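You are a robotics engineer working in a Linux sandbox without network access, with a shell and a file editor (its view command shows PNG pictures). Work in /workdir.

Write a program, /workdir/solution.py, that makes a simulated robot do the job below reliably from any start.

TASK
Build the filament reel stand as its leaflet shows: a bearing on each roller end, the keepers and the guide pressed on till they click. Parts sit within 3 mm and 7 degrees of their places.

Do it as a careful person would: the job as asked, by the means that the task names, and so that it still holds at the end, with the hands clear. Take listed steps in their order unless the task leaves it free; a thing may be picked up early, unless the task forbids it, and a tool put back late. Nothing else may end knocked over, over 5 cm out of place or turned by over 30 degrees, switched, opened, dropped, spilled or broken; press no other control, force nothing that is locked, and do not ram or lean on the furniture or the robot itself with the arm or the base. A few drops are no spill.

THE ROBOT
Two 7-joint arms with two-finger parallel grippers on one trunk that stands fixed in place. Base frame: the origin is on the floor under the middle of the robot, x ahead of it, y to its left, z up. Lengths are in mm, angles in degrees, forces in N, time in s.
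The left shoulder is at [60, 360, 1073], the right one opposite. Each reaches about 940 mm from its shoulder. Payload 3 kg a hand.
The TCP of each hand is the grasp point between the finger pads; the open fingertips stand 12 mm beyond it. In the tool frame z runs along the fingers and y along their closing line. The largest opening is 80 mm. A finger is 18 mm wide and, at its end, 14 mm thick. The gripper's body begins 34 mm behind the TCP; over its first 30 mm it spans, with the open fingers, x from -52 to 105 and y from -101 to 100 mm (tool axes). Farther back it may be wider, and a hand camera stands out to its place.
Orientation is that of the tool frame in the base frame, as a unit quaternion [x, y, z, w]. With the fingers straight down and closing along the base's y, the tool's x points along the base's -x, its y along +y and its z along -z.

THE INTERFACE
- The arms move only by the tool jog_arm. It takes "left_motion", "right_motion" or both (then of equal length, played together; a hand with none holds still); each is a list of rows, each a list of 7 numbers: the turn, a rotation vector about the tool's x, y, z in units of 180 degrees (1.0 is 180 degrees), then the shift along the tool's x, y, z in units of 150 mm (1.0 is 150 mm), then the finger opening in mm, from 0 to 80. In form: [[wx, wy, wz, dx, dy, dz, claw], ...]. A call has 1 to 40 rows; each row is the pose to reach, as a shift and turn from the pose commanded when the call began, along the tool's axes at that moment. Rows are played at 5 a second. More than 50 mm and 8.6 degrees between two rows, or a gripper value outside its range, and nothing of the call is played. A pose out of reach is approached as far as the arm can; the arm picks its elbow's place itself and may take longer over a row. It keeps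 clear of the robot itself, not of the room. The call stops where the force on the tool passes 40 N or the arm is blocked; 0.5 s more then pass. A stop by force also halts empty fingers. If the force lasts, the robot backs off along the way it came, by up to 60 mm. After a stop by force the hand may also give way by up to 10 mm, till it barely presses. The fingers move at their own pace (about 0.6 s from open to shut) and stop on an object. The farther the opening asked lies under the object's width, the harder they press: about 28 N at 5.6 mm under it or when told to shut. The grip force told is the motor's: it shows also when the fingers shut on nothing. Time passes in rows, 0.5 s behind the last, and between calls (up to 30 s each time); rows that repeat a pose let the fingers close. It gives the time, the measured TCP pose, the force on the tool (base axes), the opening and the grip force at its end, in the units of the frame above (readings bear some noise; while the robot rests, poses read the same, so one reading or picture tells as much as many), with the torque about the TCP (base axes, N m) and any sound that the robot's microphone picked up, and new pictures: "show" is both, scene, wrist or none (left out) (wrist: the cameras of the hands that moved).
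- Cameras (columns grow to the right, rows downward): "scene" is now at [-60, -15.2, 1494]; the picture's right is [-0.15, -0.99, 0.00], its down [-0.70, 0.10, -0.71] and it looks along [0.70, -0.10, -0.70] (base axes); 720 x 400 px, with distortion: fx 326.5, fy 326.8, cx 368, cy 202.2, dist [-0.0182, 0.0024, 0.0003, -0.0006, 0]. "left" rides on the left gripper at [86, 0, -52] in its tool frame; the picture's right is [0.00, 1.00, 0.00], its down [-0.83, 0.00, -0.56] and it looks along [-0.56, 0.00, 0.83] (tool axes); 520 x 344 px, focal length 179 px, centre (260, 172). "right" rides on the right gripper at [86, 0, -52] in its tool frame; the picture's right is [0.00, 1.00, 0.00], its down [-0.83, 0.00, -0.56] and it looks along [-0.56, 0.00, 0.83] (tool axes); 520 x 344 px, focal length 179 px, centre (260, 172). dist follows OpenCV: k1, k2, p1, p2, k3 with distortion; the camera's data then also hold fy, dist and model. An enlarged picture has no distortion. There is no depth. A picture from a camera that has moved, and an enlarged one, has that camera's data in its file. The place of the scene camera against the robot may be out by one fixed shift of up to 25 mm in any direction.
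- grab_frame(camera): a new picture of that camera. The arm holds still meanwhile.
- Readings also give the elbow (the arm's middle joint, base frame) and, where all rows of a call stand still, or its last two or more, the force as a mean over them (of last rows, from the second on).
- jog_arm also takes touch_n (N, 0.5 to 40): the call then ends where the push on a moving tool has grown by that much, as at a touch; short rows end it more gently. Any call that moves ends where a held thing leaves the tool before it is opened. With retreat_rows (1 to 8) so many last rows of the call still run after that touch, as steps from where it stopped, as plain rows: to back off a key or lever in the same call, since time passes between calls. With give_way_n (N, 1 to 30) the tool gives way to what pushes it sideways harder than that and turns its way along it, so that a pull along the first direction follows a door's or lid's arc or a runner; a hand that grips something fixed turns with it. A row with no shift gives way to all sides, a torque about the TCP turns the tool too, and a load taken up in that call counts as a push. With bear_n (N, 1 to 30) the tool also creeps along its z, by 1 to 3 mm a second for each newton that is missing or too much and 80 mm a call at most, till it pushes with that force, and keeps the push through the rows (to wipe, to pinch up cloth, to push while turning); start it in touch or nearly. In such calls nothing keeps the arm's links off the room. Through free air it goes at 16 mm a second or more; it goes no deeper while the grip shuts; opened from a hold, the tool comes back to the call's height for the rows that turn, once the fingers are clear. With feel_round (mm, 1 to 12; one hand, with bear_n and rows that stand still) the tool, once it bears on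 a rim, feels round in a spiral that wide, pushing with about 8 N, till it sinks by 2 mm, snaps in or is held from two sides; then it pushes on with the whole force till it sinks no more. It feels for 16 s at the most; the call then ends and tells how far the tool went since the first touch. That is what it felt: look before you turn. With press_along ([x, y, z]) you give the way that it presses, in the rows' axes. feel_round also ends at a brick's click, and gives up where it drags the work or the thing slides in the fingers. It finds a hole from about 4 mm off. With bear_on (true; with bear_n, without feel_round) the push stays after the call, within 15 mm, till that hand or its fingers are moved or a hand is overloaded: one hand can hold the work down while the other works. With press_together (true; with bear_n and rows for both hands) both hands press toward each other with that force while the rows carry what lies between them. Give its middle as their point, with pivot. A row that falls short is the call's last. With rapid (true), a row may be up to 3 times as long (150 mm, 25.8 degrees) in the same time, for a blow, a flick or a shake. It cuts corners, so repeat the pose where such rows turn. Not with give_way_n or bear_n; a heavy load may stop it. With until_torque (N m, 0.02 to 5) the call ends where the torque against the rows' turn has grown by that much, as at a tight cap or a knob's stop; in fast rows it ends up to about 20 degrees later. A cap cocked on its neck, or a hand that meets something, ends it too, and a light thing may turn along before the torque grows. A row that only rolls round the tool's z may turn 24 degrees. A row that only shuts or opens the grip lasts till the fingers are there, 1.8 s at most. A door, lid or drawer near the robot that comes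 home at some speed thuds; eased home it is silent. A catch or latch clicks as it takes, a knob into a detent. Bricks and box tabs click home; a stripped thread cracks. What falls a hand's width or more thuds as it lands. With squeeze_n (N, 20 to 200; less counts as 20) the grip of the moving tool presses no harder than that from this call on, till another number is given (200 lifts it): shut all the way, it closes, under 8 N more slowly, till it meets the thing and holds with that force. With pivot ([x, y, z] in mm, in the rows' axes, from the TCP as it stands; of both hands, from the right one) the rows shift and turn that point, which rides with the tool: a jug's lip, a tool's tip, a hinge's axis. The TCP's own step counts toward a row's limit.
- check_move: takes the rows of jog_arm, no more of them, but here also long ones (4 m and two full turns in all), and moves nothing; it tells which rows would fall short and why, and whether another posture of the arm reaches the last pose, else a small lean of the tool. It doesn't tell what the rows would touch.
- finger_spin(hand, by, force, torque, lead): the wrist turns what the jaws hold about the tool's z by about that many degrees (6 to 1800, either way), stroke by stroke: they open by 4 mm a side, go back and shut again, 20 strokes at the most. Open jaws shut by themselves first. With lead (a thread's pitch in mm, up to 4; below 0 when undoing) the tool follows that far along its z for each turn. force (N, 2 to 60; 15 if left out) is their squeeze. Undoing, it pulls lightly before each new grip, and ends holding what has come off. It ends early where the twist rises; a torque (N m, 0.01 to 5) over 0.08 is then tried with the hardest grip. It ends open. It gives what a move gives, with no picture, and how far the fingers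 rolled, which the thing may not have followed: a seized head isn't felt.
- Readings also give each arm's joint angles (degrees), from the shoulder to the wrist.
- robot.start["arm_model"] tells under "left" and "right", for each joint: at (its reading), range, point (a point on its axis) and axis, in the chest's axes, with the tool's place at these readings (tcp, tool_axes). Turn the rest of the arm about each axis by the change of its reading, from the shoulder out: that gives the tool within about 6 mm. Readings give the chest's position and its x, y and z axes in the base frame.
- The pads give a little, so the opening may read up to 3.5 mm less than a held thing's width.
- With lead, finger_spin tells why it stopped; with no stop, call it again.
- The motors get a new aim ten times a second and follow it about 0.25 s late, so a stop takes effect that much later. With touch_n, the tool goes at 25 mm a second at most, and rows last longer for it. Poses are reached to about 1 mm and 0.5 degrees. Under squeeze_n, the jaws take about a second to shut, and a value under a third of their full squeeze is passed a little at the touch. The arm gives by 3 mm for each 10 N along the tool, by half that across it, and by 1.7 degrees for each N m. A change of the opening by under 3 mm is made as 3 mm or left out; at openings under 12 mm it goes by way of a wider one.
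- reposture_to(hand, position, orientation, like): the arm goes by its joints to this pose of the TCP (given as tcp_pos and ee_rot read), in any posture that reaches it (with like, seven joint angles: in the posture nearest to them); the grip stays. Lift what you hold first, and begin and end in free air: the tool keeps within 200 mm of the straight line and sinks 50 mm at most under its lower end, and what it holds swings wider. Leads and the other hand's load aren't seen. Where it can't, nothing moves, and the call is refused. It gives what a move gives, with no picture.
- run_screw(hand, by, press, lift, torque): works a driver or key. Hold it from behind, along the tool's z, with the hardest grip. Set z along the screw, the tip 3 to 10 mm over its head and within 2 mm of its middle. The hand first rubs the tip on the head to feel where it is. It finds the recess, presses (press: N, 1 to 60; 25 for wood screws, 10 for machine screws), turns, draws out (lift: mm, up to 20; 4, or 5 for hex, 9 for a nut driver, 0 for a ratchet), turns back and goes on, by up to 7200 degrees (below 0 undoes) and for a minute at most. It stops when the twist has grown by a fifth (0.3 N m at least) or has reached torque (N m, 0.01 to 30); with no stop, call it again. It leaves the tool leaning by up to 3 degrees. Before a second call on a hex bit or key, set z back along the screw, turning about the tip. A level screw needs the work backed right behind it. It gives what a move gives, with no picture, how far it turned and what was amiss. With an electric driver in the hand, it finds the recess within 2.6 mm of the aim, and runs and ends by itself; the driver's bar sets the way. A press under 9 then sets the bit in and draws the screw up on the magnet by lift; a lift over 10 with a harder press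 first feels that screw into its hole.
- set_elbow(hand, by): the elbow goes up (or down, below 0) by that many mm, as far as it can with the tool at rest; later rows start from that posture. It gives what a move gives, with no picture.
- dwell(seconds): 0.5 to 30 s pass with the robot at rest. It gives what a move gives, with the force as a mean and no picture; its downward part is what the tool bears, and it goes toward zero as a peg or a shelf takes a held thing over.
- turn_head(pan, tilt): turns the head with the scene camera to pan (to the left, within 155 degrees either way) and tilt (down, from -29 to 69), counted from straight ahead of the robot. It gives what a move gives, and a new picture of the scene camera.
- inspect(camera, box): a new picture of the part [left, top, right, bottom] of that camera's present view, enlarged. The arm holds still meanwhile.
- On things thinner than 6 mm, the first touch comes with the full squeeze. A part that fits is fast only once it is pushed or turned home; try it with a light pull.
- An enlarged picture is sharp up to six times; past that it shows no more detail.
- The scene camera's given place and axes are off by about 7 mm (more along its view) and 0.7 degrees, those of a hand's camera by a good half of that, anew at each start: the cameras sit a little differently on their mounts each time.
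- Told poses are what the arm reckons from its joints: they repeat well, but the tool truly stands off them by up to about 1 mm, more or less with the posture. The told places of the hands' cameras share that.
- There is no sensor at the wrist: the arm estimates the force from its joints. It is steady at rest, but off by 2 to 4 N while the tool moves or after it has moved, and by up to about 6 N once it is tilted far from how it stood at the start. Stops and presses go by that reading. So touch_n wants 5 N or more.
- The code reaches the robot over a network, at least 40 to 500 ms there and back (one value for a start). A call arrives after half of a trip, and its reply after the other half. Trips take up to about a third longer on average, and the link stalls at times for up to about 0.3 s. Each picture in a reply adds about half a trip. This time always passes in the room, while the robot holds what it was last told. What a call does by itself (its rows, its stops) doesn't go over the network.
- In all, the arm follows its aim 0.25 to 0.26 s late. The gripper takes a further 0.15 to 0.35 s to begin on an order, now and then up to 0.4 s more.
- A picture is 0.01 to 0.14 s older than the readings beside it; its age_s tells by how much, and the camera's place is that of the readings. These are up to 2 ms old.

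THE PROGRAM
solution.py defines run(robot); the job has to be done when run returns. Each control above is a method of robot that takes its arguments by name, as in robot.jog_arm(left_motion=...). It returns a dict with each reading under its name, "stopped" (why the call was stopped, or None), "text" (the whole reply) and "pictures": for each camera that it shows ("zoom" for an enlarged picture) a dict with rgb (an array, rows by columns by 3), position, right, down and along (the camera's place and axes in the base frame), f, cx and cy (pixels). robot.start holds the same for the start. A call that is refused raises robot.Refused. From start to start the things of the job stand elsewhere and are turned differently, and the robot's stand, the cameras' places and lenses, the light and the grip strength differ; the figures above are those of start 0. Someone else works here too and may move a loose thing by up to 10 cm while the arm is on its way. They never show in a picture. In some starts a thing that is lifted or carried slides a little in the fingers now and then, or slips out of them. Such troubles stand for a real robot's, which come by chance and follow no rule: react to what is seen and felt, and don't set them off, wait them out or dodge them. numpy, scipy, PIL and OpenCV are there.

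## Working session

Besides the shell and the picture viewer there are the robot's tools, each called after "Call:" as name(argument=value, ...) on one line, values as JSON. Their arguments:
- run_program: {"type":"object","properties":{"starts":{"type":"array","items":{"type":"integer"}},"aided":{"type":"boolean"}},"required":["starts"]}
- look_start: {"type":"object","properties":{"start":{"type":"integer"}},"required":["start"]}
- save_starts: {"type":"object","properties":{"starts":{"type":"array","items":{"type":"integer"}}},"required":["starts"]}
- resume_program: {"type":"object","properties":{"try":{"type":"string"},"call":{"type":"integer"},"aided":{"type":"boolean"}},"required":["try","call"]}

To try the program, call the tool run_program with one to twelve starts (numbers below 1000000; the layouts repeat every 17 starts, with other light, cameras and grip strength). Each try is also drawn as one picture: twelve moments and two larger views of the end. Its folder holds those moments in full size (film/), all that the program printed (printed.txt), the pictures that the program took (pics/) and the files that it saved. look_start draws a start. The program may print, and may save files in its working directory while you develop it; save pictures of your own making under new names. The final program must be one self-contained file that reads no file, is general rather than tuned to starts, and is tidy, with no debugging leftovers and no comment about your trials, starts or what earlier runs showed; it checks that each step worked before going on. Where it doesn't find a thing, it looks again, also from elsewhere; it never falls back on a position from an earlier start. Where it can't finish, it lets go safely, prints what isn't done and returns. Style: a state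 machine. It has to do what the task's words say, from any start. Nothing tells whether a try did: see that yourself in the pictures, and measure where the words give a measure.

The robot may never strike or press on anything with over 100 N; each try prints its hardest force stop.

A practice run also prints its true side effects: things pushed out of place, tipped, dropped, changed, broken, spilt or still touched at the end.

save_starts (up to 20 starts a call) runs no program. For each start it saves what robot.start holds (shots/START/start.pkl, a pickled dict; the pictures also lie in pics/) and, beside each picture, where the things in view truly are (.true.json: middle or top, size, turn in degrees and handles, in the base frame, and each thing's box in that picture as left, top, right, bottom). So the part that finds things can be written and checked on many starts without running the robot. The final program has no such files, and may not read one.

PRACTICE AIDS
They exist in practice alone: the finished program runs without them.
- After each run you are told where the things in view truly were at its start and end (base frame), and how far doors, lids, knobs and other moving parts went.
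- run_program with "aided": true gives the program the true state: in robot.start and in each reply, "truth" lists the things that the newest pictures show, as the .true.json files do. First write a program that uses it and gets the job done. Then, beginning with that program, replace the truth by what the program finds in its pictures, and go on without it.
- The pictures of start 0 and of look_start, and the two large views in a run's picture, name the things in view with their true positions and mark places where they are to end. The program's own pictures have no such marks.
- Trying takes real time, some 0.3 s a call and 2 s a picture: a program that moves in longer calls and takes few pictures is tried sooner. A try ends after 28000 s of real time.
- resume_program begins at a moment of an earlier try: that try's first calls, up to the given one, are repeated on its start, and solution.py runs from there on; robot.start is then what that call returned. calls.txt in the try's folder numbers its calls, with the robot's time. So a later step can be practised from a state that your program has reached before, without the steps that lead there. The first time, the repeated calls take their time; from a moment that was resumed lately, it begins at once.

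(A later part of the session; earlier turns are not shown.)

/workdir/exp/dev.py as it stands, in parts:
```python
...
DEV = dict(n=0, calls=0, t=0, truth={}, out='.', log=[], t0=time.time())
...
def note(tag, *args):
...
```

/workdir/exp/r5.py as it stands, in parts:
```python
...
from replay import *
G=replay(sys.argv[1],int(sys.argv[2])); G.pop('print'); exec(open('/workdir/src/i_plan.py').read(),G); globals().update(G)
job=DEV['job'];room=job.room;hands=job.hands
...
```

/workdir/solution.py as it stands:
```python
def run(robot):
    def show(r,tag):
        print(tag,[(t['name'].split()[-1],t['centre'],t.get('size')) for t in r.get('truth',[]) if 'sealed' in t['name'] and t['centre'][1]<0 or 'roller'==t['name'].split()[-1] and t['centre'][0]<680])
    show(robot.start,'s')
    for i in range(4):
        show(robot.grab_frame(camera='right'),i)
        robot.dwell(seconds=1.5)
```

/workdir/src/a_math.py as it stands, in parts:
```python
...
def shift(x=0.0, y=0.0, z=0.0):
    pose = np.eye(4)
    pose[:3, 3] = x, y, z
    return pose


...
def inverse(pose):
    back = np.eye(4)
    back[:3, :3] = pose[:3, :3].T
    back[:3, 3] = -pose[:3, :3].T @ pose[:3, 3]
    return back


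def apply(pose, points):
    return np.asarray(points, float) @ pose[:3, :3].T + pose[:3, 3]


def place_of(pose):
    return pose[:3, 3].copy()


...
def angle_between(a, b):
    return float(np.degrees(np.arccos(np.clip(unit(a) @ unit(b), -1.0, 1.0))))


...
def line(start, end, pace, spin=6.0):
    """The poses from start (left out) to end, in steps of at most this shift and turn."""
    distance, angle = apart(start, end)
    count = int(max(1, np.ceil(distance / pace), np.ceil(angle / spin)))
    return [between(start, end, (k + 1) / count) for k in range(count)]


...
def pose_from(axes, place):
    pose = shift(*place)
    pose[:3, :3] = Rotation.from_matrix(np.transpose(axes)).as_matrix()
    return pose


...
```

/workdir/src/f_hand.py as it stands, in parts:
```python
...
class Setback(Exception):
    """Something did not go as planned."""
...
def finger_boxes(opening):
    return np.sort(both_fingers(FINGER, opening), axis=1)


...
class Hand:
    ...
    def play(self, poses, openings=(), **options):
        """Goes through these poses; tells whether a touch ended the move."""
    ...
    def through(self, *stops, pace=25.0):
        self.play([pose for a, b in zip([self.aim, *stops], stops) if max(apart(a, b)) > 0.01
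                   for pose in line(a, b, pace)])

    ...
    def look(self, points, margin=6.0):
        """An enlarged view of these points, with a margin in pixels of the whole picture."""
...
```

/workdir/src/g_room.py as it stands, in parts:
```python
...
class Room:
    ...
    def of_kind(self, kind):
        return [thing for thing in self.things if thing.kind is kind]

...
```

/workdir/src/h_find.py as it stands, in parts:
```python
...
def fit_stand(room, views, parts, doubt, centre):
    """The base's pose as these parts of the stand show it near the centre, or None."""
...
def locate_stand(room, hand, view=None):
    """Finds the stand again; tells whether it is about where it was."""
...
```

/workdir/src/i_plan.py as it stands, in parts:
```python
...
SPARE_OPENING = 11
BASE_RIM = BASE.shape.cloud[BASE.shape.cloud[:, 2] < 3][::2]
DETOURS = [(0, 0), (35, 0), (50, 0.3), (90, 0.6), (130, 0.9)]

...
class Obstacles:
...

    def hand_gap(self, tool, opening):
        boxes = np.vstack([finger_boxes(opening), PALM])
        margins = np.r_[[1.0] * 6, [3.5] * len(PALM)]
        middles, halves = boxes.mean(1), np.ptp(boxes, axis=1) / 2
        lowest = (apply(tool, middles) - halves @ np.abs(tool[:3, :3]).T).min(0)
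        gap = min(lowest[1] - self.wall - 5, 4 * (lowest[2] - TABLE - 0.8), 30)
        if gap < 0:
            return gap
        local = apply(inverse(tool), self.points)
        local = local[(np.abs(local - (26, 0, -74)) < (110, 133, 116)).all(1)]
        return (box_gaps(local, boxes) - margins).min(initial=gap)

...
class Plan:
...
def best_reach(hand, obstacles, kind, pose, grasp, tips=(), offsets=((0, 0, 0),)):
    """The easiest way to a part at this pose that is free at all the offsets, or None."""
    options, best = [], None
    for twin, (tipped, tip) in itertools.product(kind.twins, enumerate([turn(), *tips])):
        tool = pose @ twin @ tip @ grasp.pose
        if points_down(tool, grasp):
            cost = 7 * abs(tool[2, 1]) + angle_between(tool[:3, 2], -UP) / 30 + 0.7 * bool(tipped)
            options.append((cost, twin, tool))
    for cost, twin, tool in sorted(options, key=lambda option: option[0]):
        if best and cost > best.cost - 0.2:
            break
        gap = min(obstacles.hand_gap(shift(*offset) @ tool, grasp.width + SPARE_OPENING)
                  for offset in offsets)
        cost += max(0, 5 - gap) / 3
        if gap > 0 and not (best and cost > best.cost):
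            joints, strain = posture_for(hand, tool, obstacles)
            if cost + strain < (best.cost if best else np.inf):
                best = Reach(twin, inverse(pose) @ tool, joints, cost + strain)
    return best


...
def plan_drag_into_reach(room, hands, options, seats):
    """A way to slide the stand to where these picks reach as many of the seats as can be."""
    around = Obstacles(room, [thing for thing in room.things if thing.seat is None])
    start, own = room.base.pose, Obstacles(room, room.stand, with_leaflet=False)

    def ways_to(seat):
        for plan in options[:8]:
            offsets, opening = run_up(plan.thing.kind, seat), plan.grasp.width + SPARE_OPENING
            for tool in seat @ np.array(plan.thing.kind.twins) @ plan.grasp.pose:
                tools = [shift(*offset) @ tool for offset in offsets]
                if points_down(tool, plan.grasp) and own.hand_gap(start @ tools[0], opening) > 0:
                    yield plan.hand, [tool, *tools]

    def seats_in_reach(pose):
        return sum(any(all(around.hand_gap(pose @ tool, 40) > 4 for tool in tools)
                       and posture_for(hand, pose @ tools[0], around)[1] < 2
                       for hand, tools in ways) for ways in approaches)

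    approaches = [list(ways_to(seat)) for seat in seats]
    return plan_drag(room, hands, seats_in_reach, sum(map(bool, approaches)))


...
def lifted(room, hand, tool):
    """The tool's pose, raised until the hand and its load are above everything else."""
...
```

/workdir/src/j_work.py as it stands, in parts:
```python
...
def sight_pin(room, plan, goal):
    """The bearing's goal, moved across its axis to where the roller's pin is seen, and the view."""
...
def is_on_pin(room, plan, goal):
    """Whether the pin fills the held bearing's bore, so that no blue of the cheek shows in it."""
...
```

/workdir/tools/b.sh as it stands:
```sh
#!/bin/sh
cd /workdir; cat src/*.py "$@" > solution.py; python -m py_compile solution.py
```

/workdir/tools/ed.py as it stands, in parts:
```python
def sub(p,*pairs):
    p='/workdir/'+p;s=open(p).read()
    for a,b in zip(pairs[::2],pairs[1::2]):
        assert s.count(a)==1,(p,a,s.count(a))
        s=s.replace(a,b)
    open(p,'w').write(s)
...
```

Call:
resume_program(try="038_start113", call=135, aided=true)

```text
start 113: the program ran to its end; ended at 242 s after 8 calls; force stops 0; side effects: roller cheek1 is still touched; picture: runs/040_start113/film.png
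truly, at the start (base frame, mm): reel stand base middle [694.0, -91.0, 751.0], turned 2.0 degrees; side cheek middle [848.0, -116.0, 764.0], turned -85.0 degrees; side cheek middle [641.0, -216.0, 764.0], turned -11.0 degrees; reel roller middle [819.0, 183.0, 770.0], turned -95.0 degrees; black-sealed bearing middle [653.0, 195.0, 761.0], turned -95.0 degrees; black-sealed bearing middle [647.0, 131.0, 761.0], turned -95.0 degrees; reel roller middle [813.0, 113.0, 770.0], turned -95.0 degrees; black-sealed bearing middle [707.0, 190.0, 761.0], turned -95.0 degrees; black-sealed bearing middle [702.0, 126.0, 761.0], turned -95.0 degrees; guide post middle [555.0, -348.0, 767.0], turned -77.0 degrees; bearing keeper middle [739.0, -315.0, 761.0], turned -6.0 degrees; bearing keeper middle [734.0, -363.0, 761.0], turned -6.0 degrees; filament guide middle [769.0, -183.0, 754.0], turned 86.0 degrees; roller parts board middle [754.0, 154.0, 752.0], turned -95.0 degrees; keeper board middle [737.0, -341.0, 750.0], turned -96.0 degrees; sun gear middle [827.0, 408.0, 780.0], turned -90.0 degrees
truly, at the end (base frame, mm): reel stand base middle [694.0, -90.0, 751.0], turned 1.0 degrees; side cheek middle [676.0, -42.0, 772.0], turned 1.0 degrees; side cheek middle [678.0, -137.0, 772.0], turned -179.0 degrees; reel roller middle [622.0, -90.0, 774.0], turned 1.0 degrees; black-sealed bearing middle [653.0, 195.0, 761.0], turned -95.0 degrees; black-sealed bearing middle [647.0, 131.0, 761.0], turned -95.0 degrees; reel roller middle [732.0, -88.0, 774.0], turned -179.0 degrees; black-sealed bearing middle [707.0, 190.0, 761.0], turned -95.0 degrees; black-sealed bearing middle [623.0, -143.0, 774.0], turned 169.0 degrees; guide post middle [555.0, -348.0, 767.0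], turned -77.0 degrees; bearing keeper middle [739.0, -315.0, 761.0], turned -6.0 degrees; bearing keeper middle [734.0, -363.0, 761.0], turned -6.0 degrees; keeper board middle [737.0, -341.0, 750.0], turned -96.0 degrees; roller parts board middle [754.0, 154.0, 752.0], turned -95.0 degrees; reel stand leaflet middle [1035.0, -147.0, 873.0], turned -95.0 degrees
s [('roller', [622.0, -90.0, 774.0], [34.0, 34.0, 108.0]), ('bearing', [623.0, -143.0, 774.0], [22.0, 22.0, 7.0])]
0 [('roller', [622.0, -90.0, 774.0], [34.0, 34.0, 108.0]), ('bearing', [623.0, -143.0, 774.0], [22.0, 22.0, 7.0])]
1 [('roller', [622.0, -90.0, 774.0], [34.0, 34.0, 108.0]), ('bearing', [623.0, -143.0, 774.0], [22.0, 22.0, 7.0])]
2 [('roller', [622.0, -90.0, 774.0], [34.0, 34.0, 108.0]), ('bearing', [623.0, -143.0, 774.0], [22.0, 22.0, 7.0])]
3 [('roller', [622.0, -90.0, 774.0], [34.0, 34.0, 108.0]), ('bearing', [623.0, -143.0, 774.0], [22.0, 22.0, 7.0])]
```

Call:
resume_program(try="038_start113", call=137, aided=true)

```text
start 113: the program ran to its end; ended at 245 s after 8 calls; force stops 0; side effects: none; picture: runs/041_start113/film.png
truly, at the start (base frame, mm): reel stand base middle [694.0, -91.0, 751.0], turned 2.0 degrees; side cheek middle [848.0, -116.0, 764.0], turned -85.0 degrees; side cheek middle [641.0, -216.0, 764.0], turned -11.0 degrees; reel roller middle [819.0, 183.0, 770.0], turned -95.0 degrees; black-sealed bearing middle [653.0, 195.0, 761.0], turned -95.0 degrees; black-sealed bearing middle [647.0, 131.0, 761.0], turned -95.0 degrees; reel roller middle [813.0, 113.0, 770.0], turned -95.0 degrees; black-sealed bearing middle [707.0, 190.0, 761.0], turned -95.0 degrees; black-sealed bearing middle [702.0, 126.0, 761.0], turned -95.0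 degrees; guide post middle [555.0, -348.0, 767.0], turned -77.0 degrees; bearing keeper middle [739.0, -315.0, 761.0], turned -6.0 degrees; bearing keeper middle [734.0, -363.0, 761.0], turned -6.0 degrees; filament guide middle [769.0, -183.0, 754.0], turned 86.0 degrees; roller parts board middle [754.0, 154.0, 752.0], turned -95.0 degrees; keeper board middle [737.0, -341.0, 750.0], turned -96.0 degrees; sun gear middle [827.0, 408.0, 780.0], turned -90.0 degrees
truly, at the end (base frame, mm): reel stand base middle [694.0, -90.0, 751.0], turned 1.0 degrees; side cheek middle [676.0, -42.0, 772.0], turned 1.0 degrees; side cheek middle [678.0, -138.0, 771.0], turned -179.0 degrees; reel roller middle [622.0, -90.0, 774.0], turned 1.0 degrees; black-sealed bearing middle [653.0, 195.0, 761.0], turned -95.0 degrees; black-sealed bearing middle [647.0, 131.0, 761.0], turned -95.0 degrees; reel roller middle [732.0, -88.0, 774.0], turned -179.0 degrees; black-sealed bearing middle [707.0, 190.0, 761.0], turned -95.0 degrees; black-sealed bearing middle [623.0, -161.0, 748.0], turned -105.0 degrees; guide post middle [555.0, -348.0, 767.0], turned -77.0 degrees; bearing keeper middle [739.0, -315.0, 761.0], turned -6.0 degrees; bearing keeper middle [734.0, -363.0, 761.0], turned -6.0 degrees; filament guide middle [769.0, -183.0, 754.0], turned 86.0 degrees; keeper board middle [737.0, -341.0, 750.0], turned -96.0 degrees; roller parts board middle [754.0, 154.0, 752.0], turned -95.0 degrees; reel stand leaflet middle [1035.0, -147.0, 873.0], turned -95.0 degrees
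s [('roller', [622.0, -90.0, 774.0], [34.0, 34.0, 108.0]), ('bearing', [623.0, -161.0, 748.0], [22.0, 22.0, 7.0])]
0 [('roller', [622.0, -90.0, 774.0], [34.0, 34.0, 108.0]), ('bearing', [623.0, -161.0, 748.0], [22.0, 22.0, 7.0])]
1 [('roller', [622.0, -90.0, 774.0], [34.0, 34.0, 108.0]), ('bearing', [623.0, -161.0, 748.0], [22.0, 22.0, 7.0])]
2 [('roller', [622.0, -90.0, 774.0], [34.0, 34.0, 108.0]), ('bearing', [623.0, -161.0, 748.0], [22.0, 22.0, 7.0])]
3 [('roller', [622.0, -90.0, 774.0], [34.0, 34.0, 108.0]), ('bearing', [623.0, -161.0, 748.0], [22.0, 22.0, 7.0])]
```

```bash
cd /workdir; for b in 02 03; do for d in runs/${b}*; do [ -f $d/log.txt ] && echo "$(basename $d) $(grep -c 'sits bearing' $d/log.txt) $(grep -c 'miss' $d/log.txt) $(grep -c 'bearing does not sit' $d/log.txt) $(grep -c 'bearing left' $d/log.txt)"; done; done | awk '{b=substr($1,1,3); n[b]++; s[b]+=$2; m[b]+=$3; f[b]+=$4; l[b]+=$5} END{for(b in n) print b,"runs",n[b],"sits",s[b],"on pin",m[b],"fell",f[b],"slipped",l[b]}' | sort; cat runs/03[38]*/printed.txt | grep Setback | sed -E 's/the (left|right) hand/hand/' | sort | uniq -c | sort -rn
```

```text
021 runs 1 sits 4 on pin 5 fell 0 slipped 2
022 runs 4 sits 7 on pin 19 fell 0 slipped 3
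024 runs 1 sits 0 on pin 9 fell 0 slipped 0
025 runs 10 sits 46 on pin 37 fell 1 slipped 27
027 runs 2 sits 0 on pin 0 fell 0 slipped 0
028 runs 2 sits 0 on pin 0 fell 0 slipped 0
029 runs 2 sits 0 on pin 0 fell 0 slipped 0
031 runs 2 sits 0 on pin 0 fell 0 slipped 0
032 runs 2 sits 7 on pin 7 fell 0 slipped 9
033 runs 10 sits 39 on pin 41 fell 1 slipped 19
038 runs 10 sits 85 on pin 43 fell 1 slipped 27
     10 Setback: the bearing is not seen in the fingers
      7 Setback: the right arm finds no way to its goal
      6 Setback: no bearing is found that can be fitted
      5 Setback: the bearing left hand
      3 Setback: the right arm has no free way
      3 Setback: the keeper does not go home
      3 Setback: no post is found that can be fitted
      2 Setback: the keeper left hand
      2 Setback: the cheek left hand
      2 Setback: the bearing does not sit in its place
      1 Setback: the guide left hand
      1 Setback: no part was felt
```

```bash
cd /workdir; cat tools/ed.py; python - <<'E'
import sys; sys.path.insert(0,'tools')
from ed import sub
sub('src/i_plan.py',
'''DETOURS = [''','''SIGHT_LINE = np.linspace((80, 0, -48), (15, 0, -4), 14)
DETOURS = [''',
'''    def hand_gap(self, tool, opening):
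        boxes = np.vstack([finger_boxes(opening), PALM])''','''    def hand_gap(self, tool, opening, must_see=False):
        """The room round the hand, and round the camera's line of sight to the fingertips."""
        boxes = np.vstack([finger_boxes(opening), PALM])''',
'''        if gap < 0:
            return gap
        local =''','''        if must_see:
            gap = min(gap, self.gap(apply(tool, SIGHT_LINE), 8))
        if gap < 0:
            return gap
        local =''',
'''        gap = min(obstacles.hand_gap(shift(*offset) @ tool, grasp.width + SPARE_OPENING)
                  for offset in offsets)''','''        gap = min(obstacles.hand_gap(shift(*offset) @ tool, grasp.width + SPARE_OPENING,
                                     must_see=kind is BEARING and grasp.seats)
                  for offset in offsets)''',
'''        return sum(any(all(around.hand_gap(pose @ tool, 40) > 4 for tool in tools)
''','''        return sum(any(all(around.hand_gap(pose @ tool, 40, must_see) > 4 for tool in tools)
''',
'''    approaches = [list(ways_to(seat)) for seat in seats]
''','''    approaches, must_see = [list(ways_to(seat)) for seat in seats], options[0].thing.kind is BEARING
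''')
E
cat exp/p1.py; cat exp/drop.py
```

```text
def sub(p,*pairs):
    p='/workdir/'+p;s=open(p).read()
    for a,b in zip(pairs[::2],pairs[1::2]):
        assert s.count(a)==1,(p,a,s.count(a))
        s=s.replace(a,b)
    open(p,'w').write(s)
def span(p,a,b,new):
    p='/workdir/'+p;s=open(p).read();assert s.count(a)==1,(a,s.count(a))
    i=s.index(a);j=s.index(b,i+1) if b else len(s)
    open(p,'w').write(s[:i]+new+s[j:])
exec(open('/workdir/exp/lib.py').read())
class R: pass
def setup(s):
    r=R();r.start=pickle.load(open(f'/workdir/shots/{s}/start.pkl','rb'))
    hands=[Hand(r,'right'),Hand(r,'left')]
    p=r.start['pictures']['right'];h=hands[0]
    g=Shape([f for lo,hi in [*finger_boxes(81)+[(-4,-4,-4),(4,4,4)],((-24,-103,-50),(24,103,-33))] for f in block(*zip(lo,hi))])
    v=View(p,campose(p),[(g,h.pose)]);room=Room(v,v)
    room.front,room.right=520,(-625 if s==5 else -525);vars(room).update(pickle.load(open('/workdir/exp/rooms.pkl','rb')).get(s,{}))
    room.things=[Thing(*true_pose(t)) for t in layout_things(s) if true_pose(t)[0] and 'board' not in t['name']];room.place_boards()
    room.base.seat=turn()
    return room,hands
def step(room,hands):
    kind,seats=room.next_step();parts=room.loose(kind)
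    plan=next(filter(None,plans_for(room,hands,parts,seats)),None)
    if not plan: return f' STUCK {kind.name}'
    tag=f'{plan.hand.side[0].upper()}{angle_between(plan.tool[:3,2],-UP):.0f}/{plan.cost:.0f}'
    if plan.seat is not None:
        plan.thing.seat=plan.seat;room.move_stand(room.base.pose);return f' {kind.name[:2]}'+tag
    if plan.spot is not None:
        plan.thing.pose=plan.spot
        if kind is KEEPER and plan.spot[2,2]>.9 and plan.spot[2,3]<755: plan.thing.pose=KEEPER.lying(plan.spot@turn(x=30))
        return f' SET{tag}{plan.thing.middle.round().astype(int)}'
    if plan.thing in parts:
        out=f' RAKE{tag}{step_between(plan.thing.pose,plan.path[-1])[:2].round().astype(int)}';plan.thing.pose=plan.path[-1];return out
    out=f' DRAG{step_between(room.base.pose,plan.path[-1])[[0,1,5]].round().astype(int)}';room.move_stand(plan.path[-1]);return out
if 'p1.py' in sys.argv[0]:
  for s in map(int,sys.argv[1:]):
    room,hands=setup(s)
    out=f'{s} ({room.back.min():.0f}):';t0=time.time()
    for it in range(25):
        if not room.next_step()[0]: break
        out+=step(room,hands)
        if 'STUCK' in out: break
    print(out,f'{time.time()-t0:.0f}s',flush=True)

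# development only: lets go of parts on purpose, to practise the recoveries
def butter(job, drops, until=None):
    """drops: {kind name: [(lift, roll, share of the way) or None for each pick]}"""
    fit, choose = job.fit, job.choose
    def fit_():
        plan = job.plan; hand = plan.hand; todo = drops.get(plan.thing.kind.name)
        d = todo.pop(0) if todo and not hand.load.tries else None
        if not d: return fit()
        lift, roll, share = d
        hand.go(shift(z=lift) @ hand.aim)
        to = share * (place_of(job.room.base.pose @ plan.seat) - place_of(hand.aim)) * (1, 1, 0)
        if roll or share: hand.go(shift(*to) @ hand.aim @ turn(x=roll))
        thing = hand.load.thing; hand.grip(60); thing.lost = True; hand.grip(0)
        raise Setback(f'(test drop {thing.kind.name} {np.round(d, 1)})')
    def choose_():
        return job.finish if until is not None and job.room.next_step()[0] is until else choose()
    fit_.__name__, choose_.__name__ = 'fit', 'choose'
    job.fit, job.choose = fit_, choose_
```

```bash
cd /workdir; cat > exp/rel.py <<'E'

# development only: variants of letting the bearing go
import random
def protrusion(room, hand, seat, tag):
    pose = room.base.pose @ seat
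    cheek = [c for c in room.of_kind(CHEEK) if c.seat[1, 3] * seat[1, 3] > 0]
    view = hand.look(apply(pose, BEARING.shape.corners), margin=26)
    base = fit_stand(room, [view], cheek, 1.5, place_of(pose))
    if base is None: return np.nan
    g = base @ seat
    fit = Fit([(view, SEAL)], g, (0.3, 0.01, 2.5, 0.01, 0.01, 0.01), shift(*place_of(g)) @ pose_from([np.cross(UP, g[:3, 2]), UP, g[:3, 2]], (0, 0, 0)), (), 4000)
    note('prot ' + tag, fit)
    return (inverse(g) @ fit.pose)[2, 3] if fit.score > 0.4 else 99
def seat_bearing(room, plan):
    hand = plan.hand
    def tool(out, up=0.5):
        return shift(z=up) @ goal @ shift(z=out) @ inverse(hold)
    for _ in range(4):
        goal, hold = room.base.pose @ plan.seat @ plan.place.twin, hand.load.hold
        for stops in ([(22, 30), (13, 16)], [(13,), (10.5,)]):
            hand.through(*[tool(*stop) for stop in stops], pace=12)
            pin, hold = sight_pin(room, plan, goal)[0], hand.load.hold
            goal = goal if pin is None else pin
        if pin is not None:
            hand.through(tool(12.5), tool(9), tool(2.2), pace=1.7)
            if is_on_pin(room, plan, goal):
                break
        hand.go(tool(13), 3)
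        hand.go(lifted(room, hand, tool(22)))
        locate_stand(room, hand)
    else:
        raise Setback("the bearing does not go onto its pin")
    DEV['v'] = v = (DEV.get('v', int(hand.pose[0, 3] * 10)) + 1) % 4
    if v == 0:
        hand.go(tool(1.2), 1); hand.grip(29.5, gently=True); hand.go(tool(5), 1)
    elif v == 1:
        hand.through(tool(0.4), pace=1); hand.through(tool(2.0), pace=0.5); hand.grip(29.5, gently=True); hand.go(tool(5), 1)
    elif v == 2:
        hand.go(tool(1.2), 1); hand.grip(29.5, gently=True); hand.go(tool(5), 0.3)
    elif v == 3:
        hand.through(tool(1.2), tool(0.8, -0.5), pace=0.7); hand.grip(29.5, gently=True); hand.go(tool(5, -0.5), 1)
    grip = shift(z=CORNER_BITE) @ plan.grasp.pose
    def tool(out, up=0.5):
        return shift(z=up) @ goal @ shift(z=out) @ grip
    hand.go(tool(8), 5, touch_n=FIRM_TOUCH)
    plan.thing.pose = goal @ shift(z=2)
    a = protrusion(room, hand, plan.seat, 'a')
    hand.grip(0)
    hand.go(tool(-1.2), 1.6, touch_n=FIRM_TOUCH)
    hand.play(line(hand.aim, tool(3), 0.9) + line(tool(3), tool(8), 3))
    hand.grip(40)
    plan.thing.pose = goal
    b = protrusion(room, hand, plan.seat, 'b')
    note('VARIANT', v, a, b, hand.side, angle_between(plan.grasp.pose[:3, 2], -UP))
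    hand.opening = 60.0
    hand.go(tool(16, 35), 12)
E
tools/b.sh exp/dev.py exp/rel.py; (python exp/p1.py 0 1 2 3 4 5 6 7 8 > /tmp/p1a.txt 2>&1 &); python exp/p1.py 9 10 11 12 13 14 15 16 > /tmp/p1b.txt 2>&1; sleep 20; cat /tmp/p1a.txt /tmp/p1b.txt
```

```text
0 (992): chR10/1 chR0/0 roL0/0 roL20/2 beR55/4 beL55/5 DRAG[12 -6 68] beL55/3 beL55/5 keR0/0 keR0/0 poR10/1 guR0/1 15s
1 (892): chR17/3 chR0/0 roL0/0 roL20/2 beL55/3 beR55/4 DRAG[-28 -16 -94] beR55/4 beR50/5 keR0/0 keR0/0 poR0/0 guR0/0 15s
2 (982): chR20/6 chR0/0 roL10/1 roL20/2 beR55/4 beL60/5 beL60/6 DRAG[-17 -11 -58] beR55/4 keR0/0 keR0/0 poR0/0 guR0/0 15s
3 (952): chR26/5 chR0/0 roL0/0 roR20/4 beR55/4 beR55/5 DRAG[  10   15 -126] beR55/4 beR50/5 keR0/0 keR0/0 poR10/2 guR0/2 14s
4 (927): chR26/7 chR0/0 roL0/0 roL10/1 beL55/3 beL55/4 beR55/9 DRAG[ -2 -12 -64] beR50/5 keR0/0 keR0/1 poR0/0 guR30/3 14s
5 (967): chR17/4 chR0/0 roL10/2 roR30/10 beR55/4 beL55/4 DRAG[ -27   42 -104] beR55/4 beR55/4 keR0/0 keR0/0 poR10/1 guR0/3 14s
6 (957): chR10/3 chR0/0 roL0/0 roR30/11 beR55/4 beL60/4 beL60/6 DRAG[ 3 27 12] beR55/4 keR0/0 keR0/0 poR0/2 guR0/0 14s
7 (957): chR17/4 chR0/0 roL0/0 roL10/3 beR55/3 beR55/5 DRAG[-34 -30  50] beL55/4 beL55/4 keR0/0 keR0/0 poR20/2 guR20/4 14s
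8 (917): chR17/4 chR0/0 roL0/0 roL20/3 beR55/4 beR55/4 beL55/4 beL55/4 keR0/0 keR0/1 poR20/2 guR10/1 10s
9 (982): chR0/0 chR0/0 roL0/1 roL10/1 beR60/5 DRAG[ 49  -3 -91] beR55/3 beR55/4 beL60/5 keR0/0 keR0/0 poL0/0 guR0/0 31s
10 (987): chR20/4 chR0/0 roL0/0 roL10/1 beL55/3 beR55/4 beL60/4 DRAG[ 13  30 -27] beR60/5 keR0/0 keR0/0 poR0/0 guR20/2 14s
11 (927): chR17/4 chR0/0 roL0/1 roL20/3 beR55/3 beL55/4 beL60/4 DRAG[-23  14  -2] beR55/4 keR0/0 keR0/0 poR0/1 guR0/0 14s
12 (877): chR20/4 chR0/0 roL0/0 roL30/12 beL55/4 DRAG[-42  48 -66] beL55/3 beR55/4 beR55/7 keR0/0 keR0/1 poR0/0 guR0/0 21s
13 (892): chR26/6 chR0/0 roL0/0 DRAG[-31  -6  14] roL20/3 beL55/4 beR60/6 DRAG[ 0 36 15] beL55/3 beR55/4 keR0/0 keR0/1 poR0/0 guR30/3 20s
14 (967): chR17/4 chR0/0 roL0/0 roL40/16 beL55/3 beL55/4 DRAG[-9 -3 73] beL55/3 beL55/4 keR0/0 keR0/1 poR40/10 guR0/2 14s
15 (942): chR26/8 chR0/0 roL0/0 roR25/8 beR55/4 beR55/4 beL60/4 DRAG[ -5 -25   5] beL55/6 keR0/0 keR10/2 poR10/1 guR30/5 14s
16 (897): chR20/5 chR0/0 roL0/0 DRAG[-4 28 62] roL20/3 beR55/4 beR55/4 beL55/4 DRAG[  0 -36   0] beL60/4 keR0/0 keR0/0 poR10/1 guR30/5 20s
```

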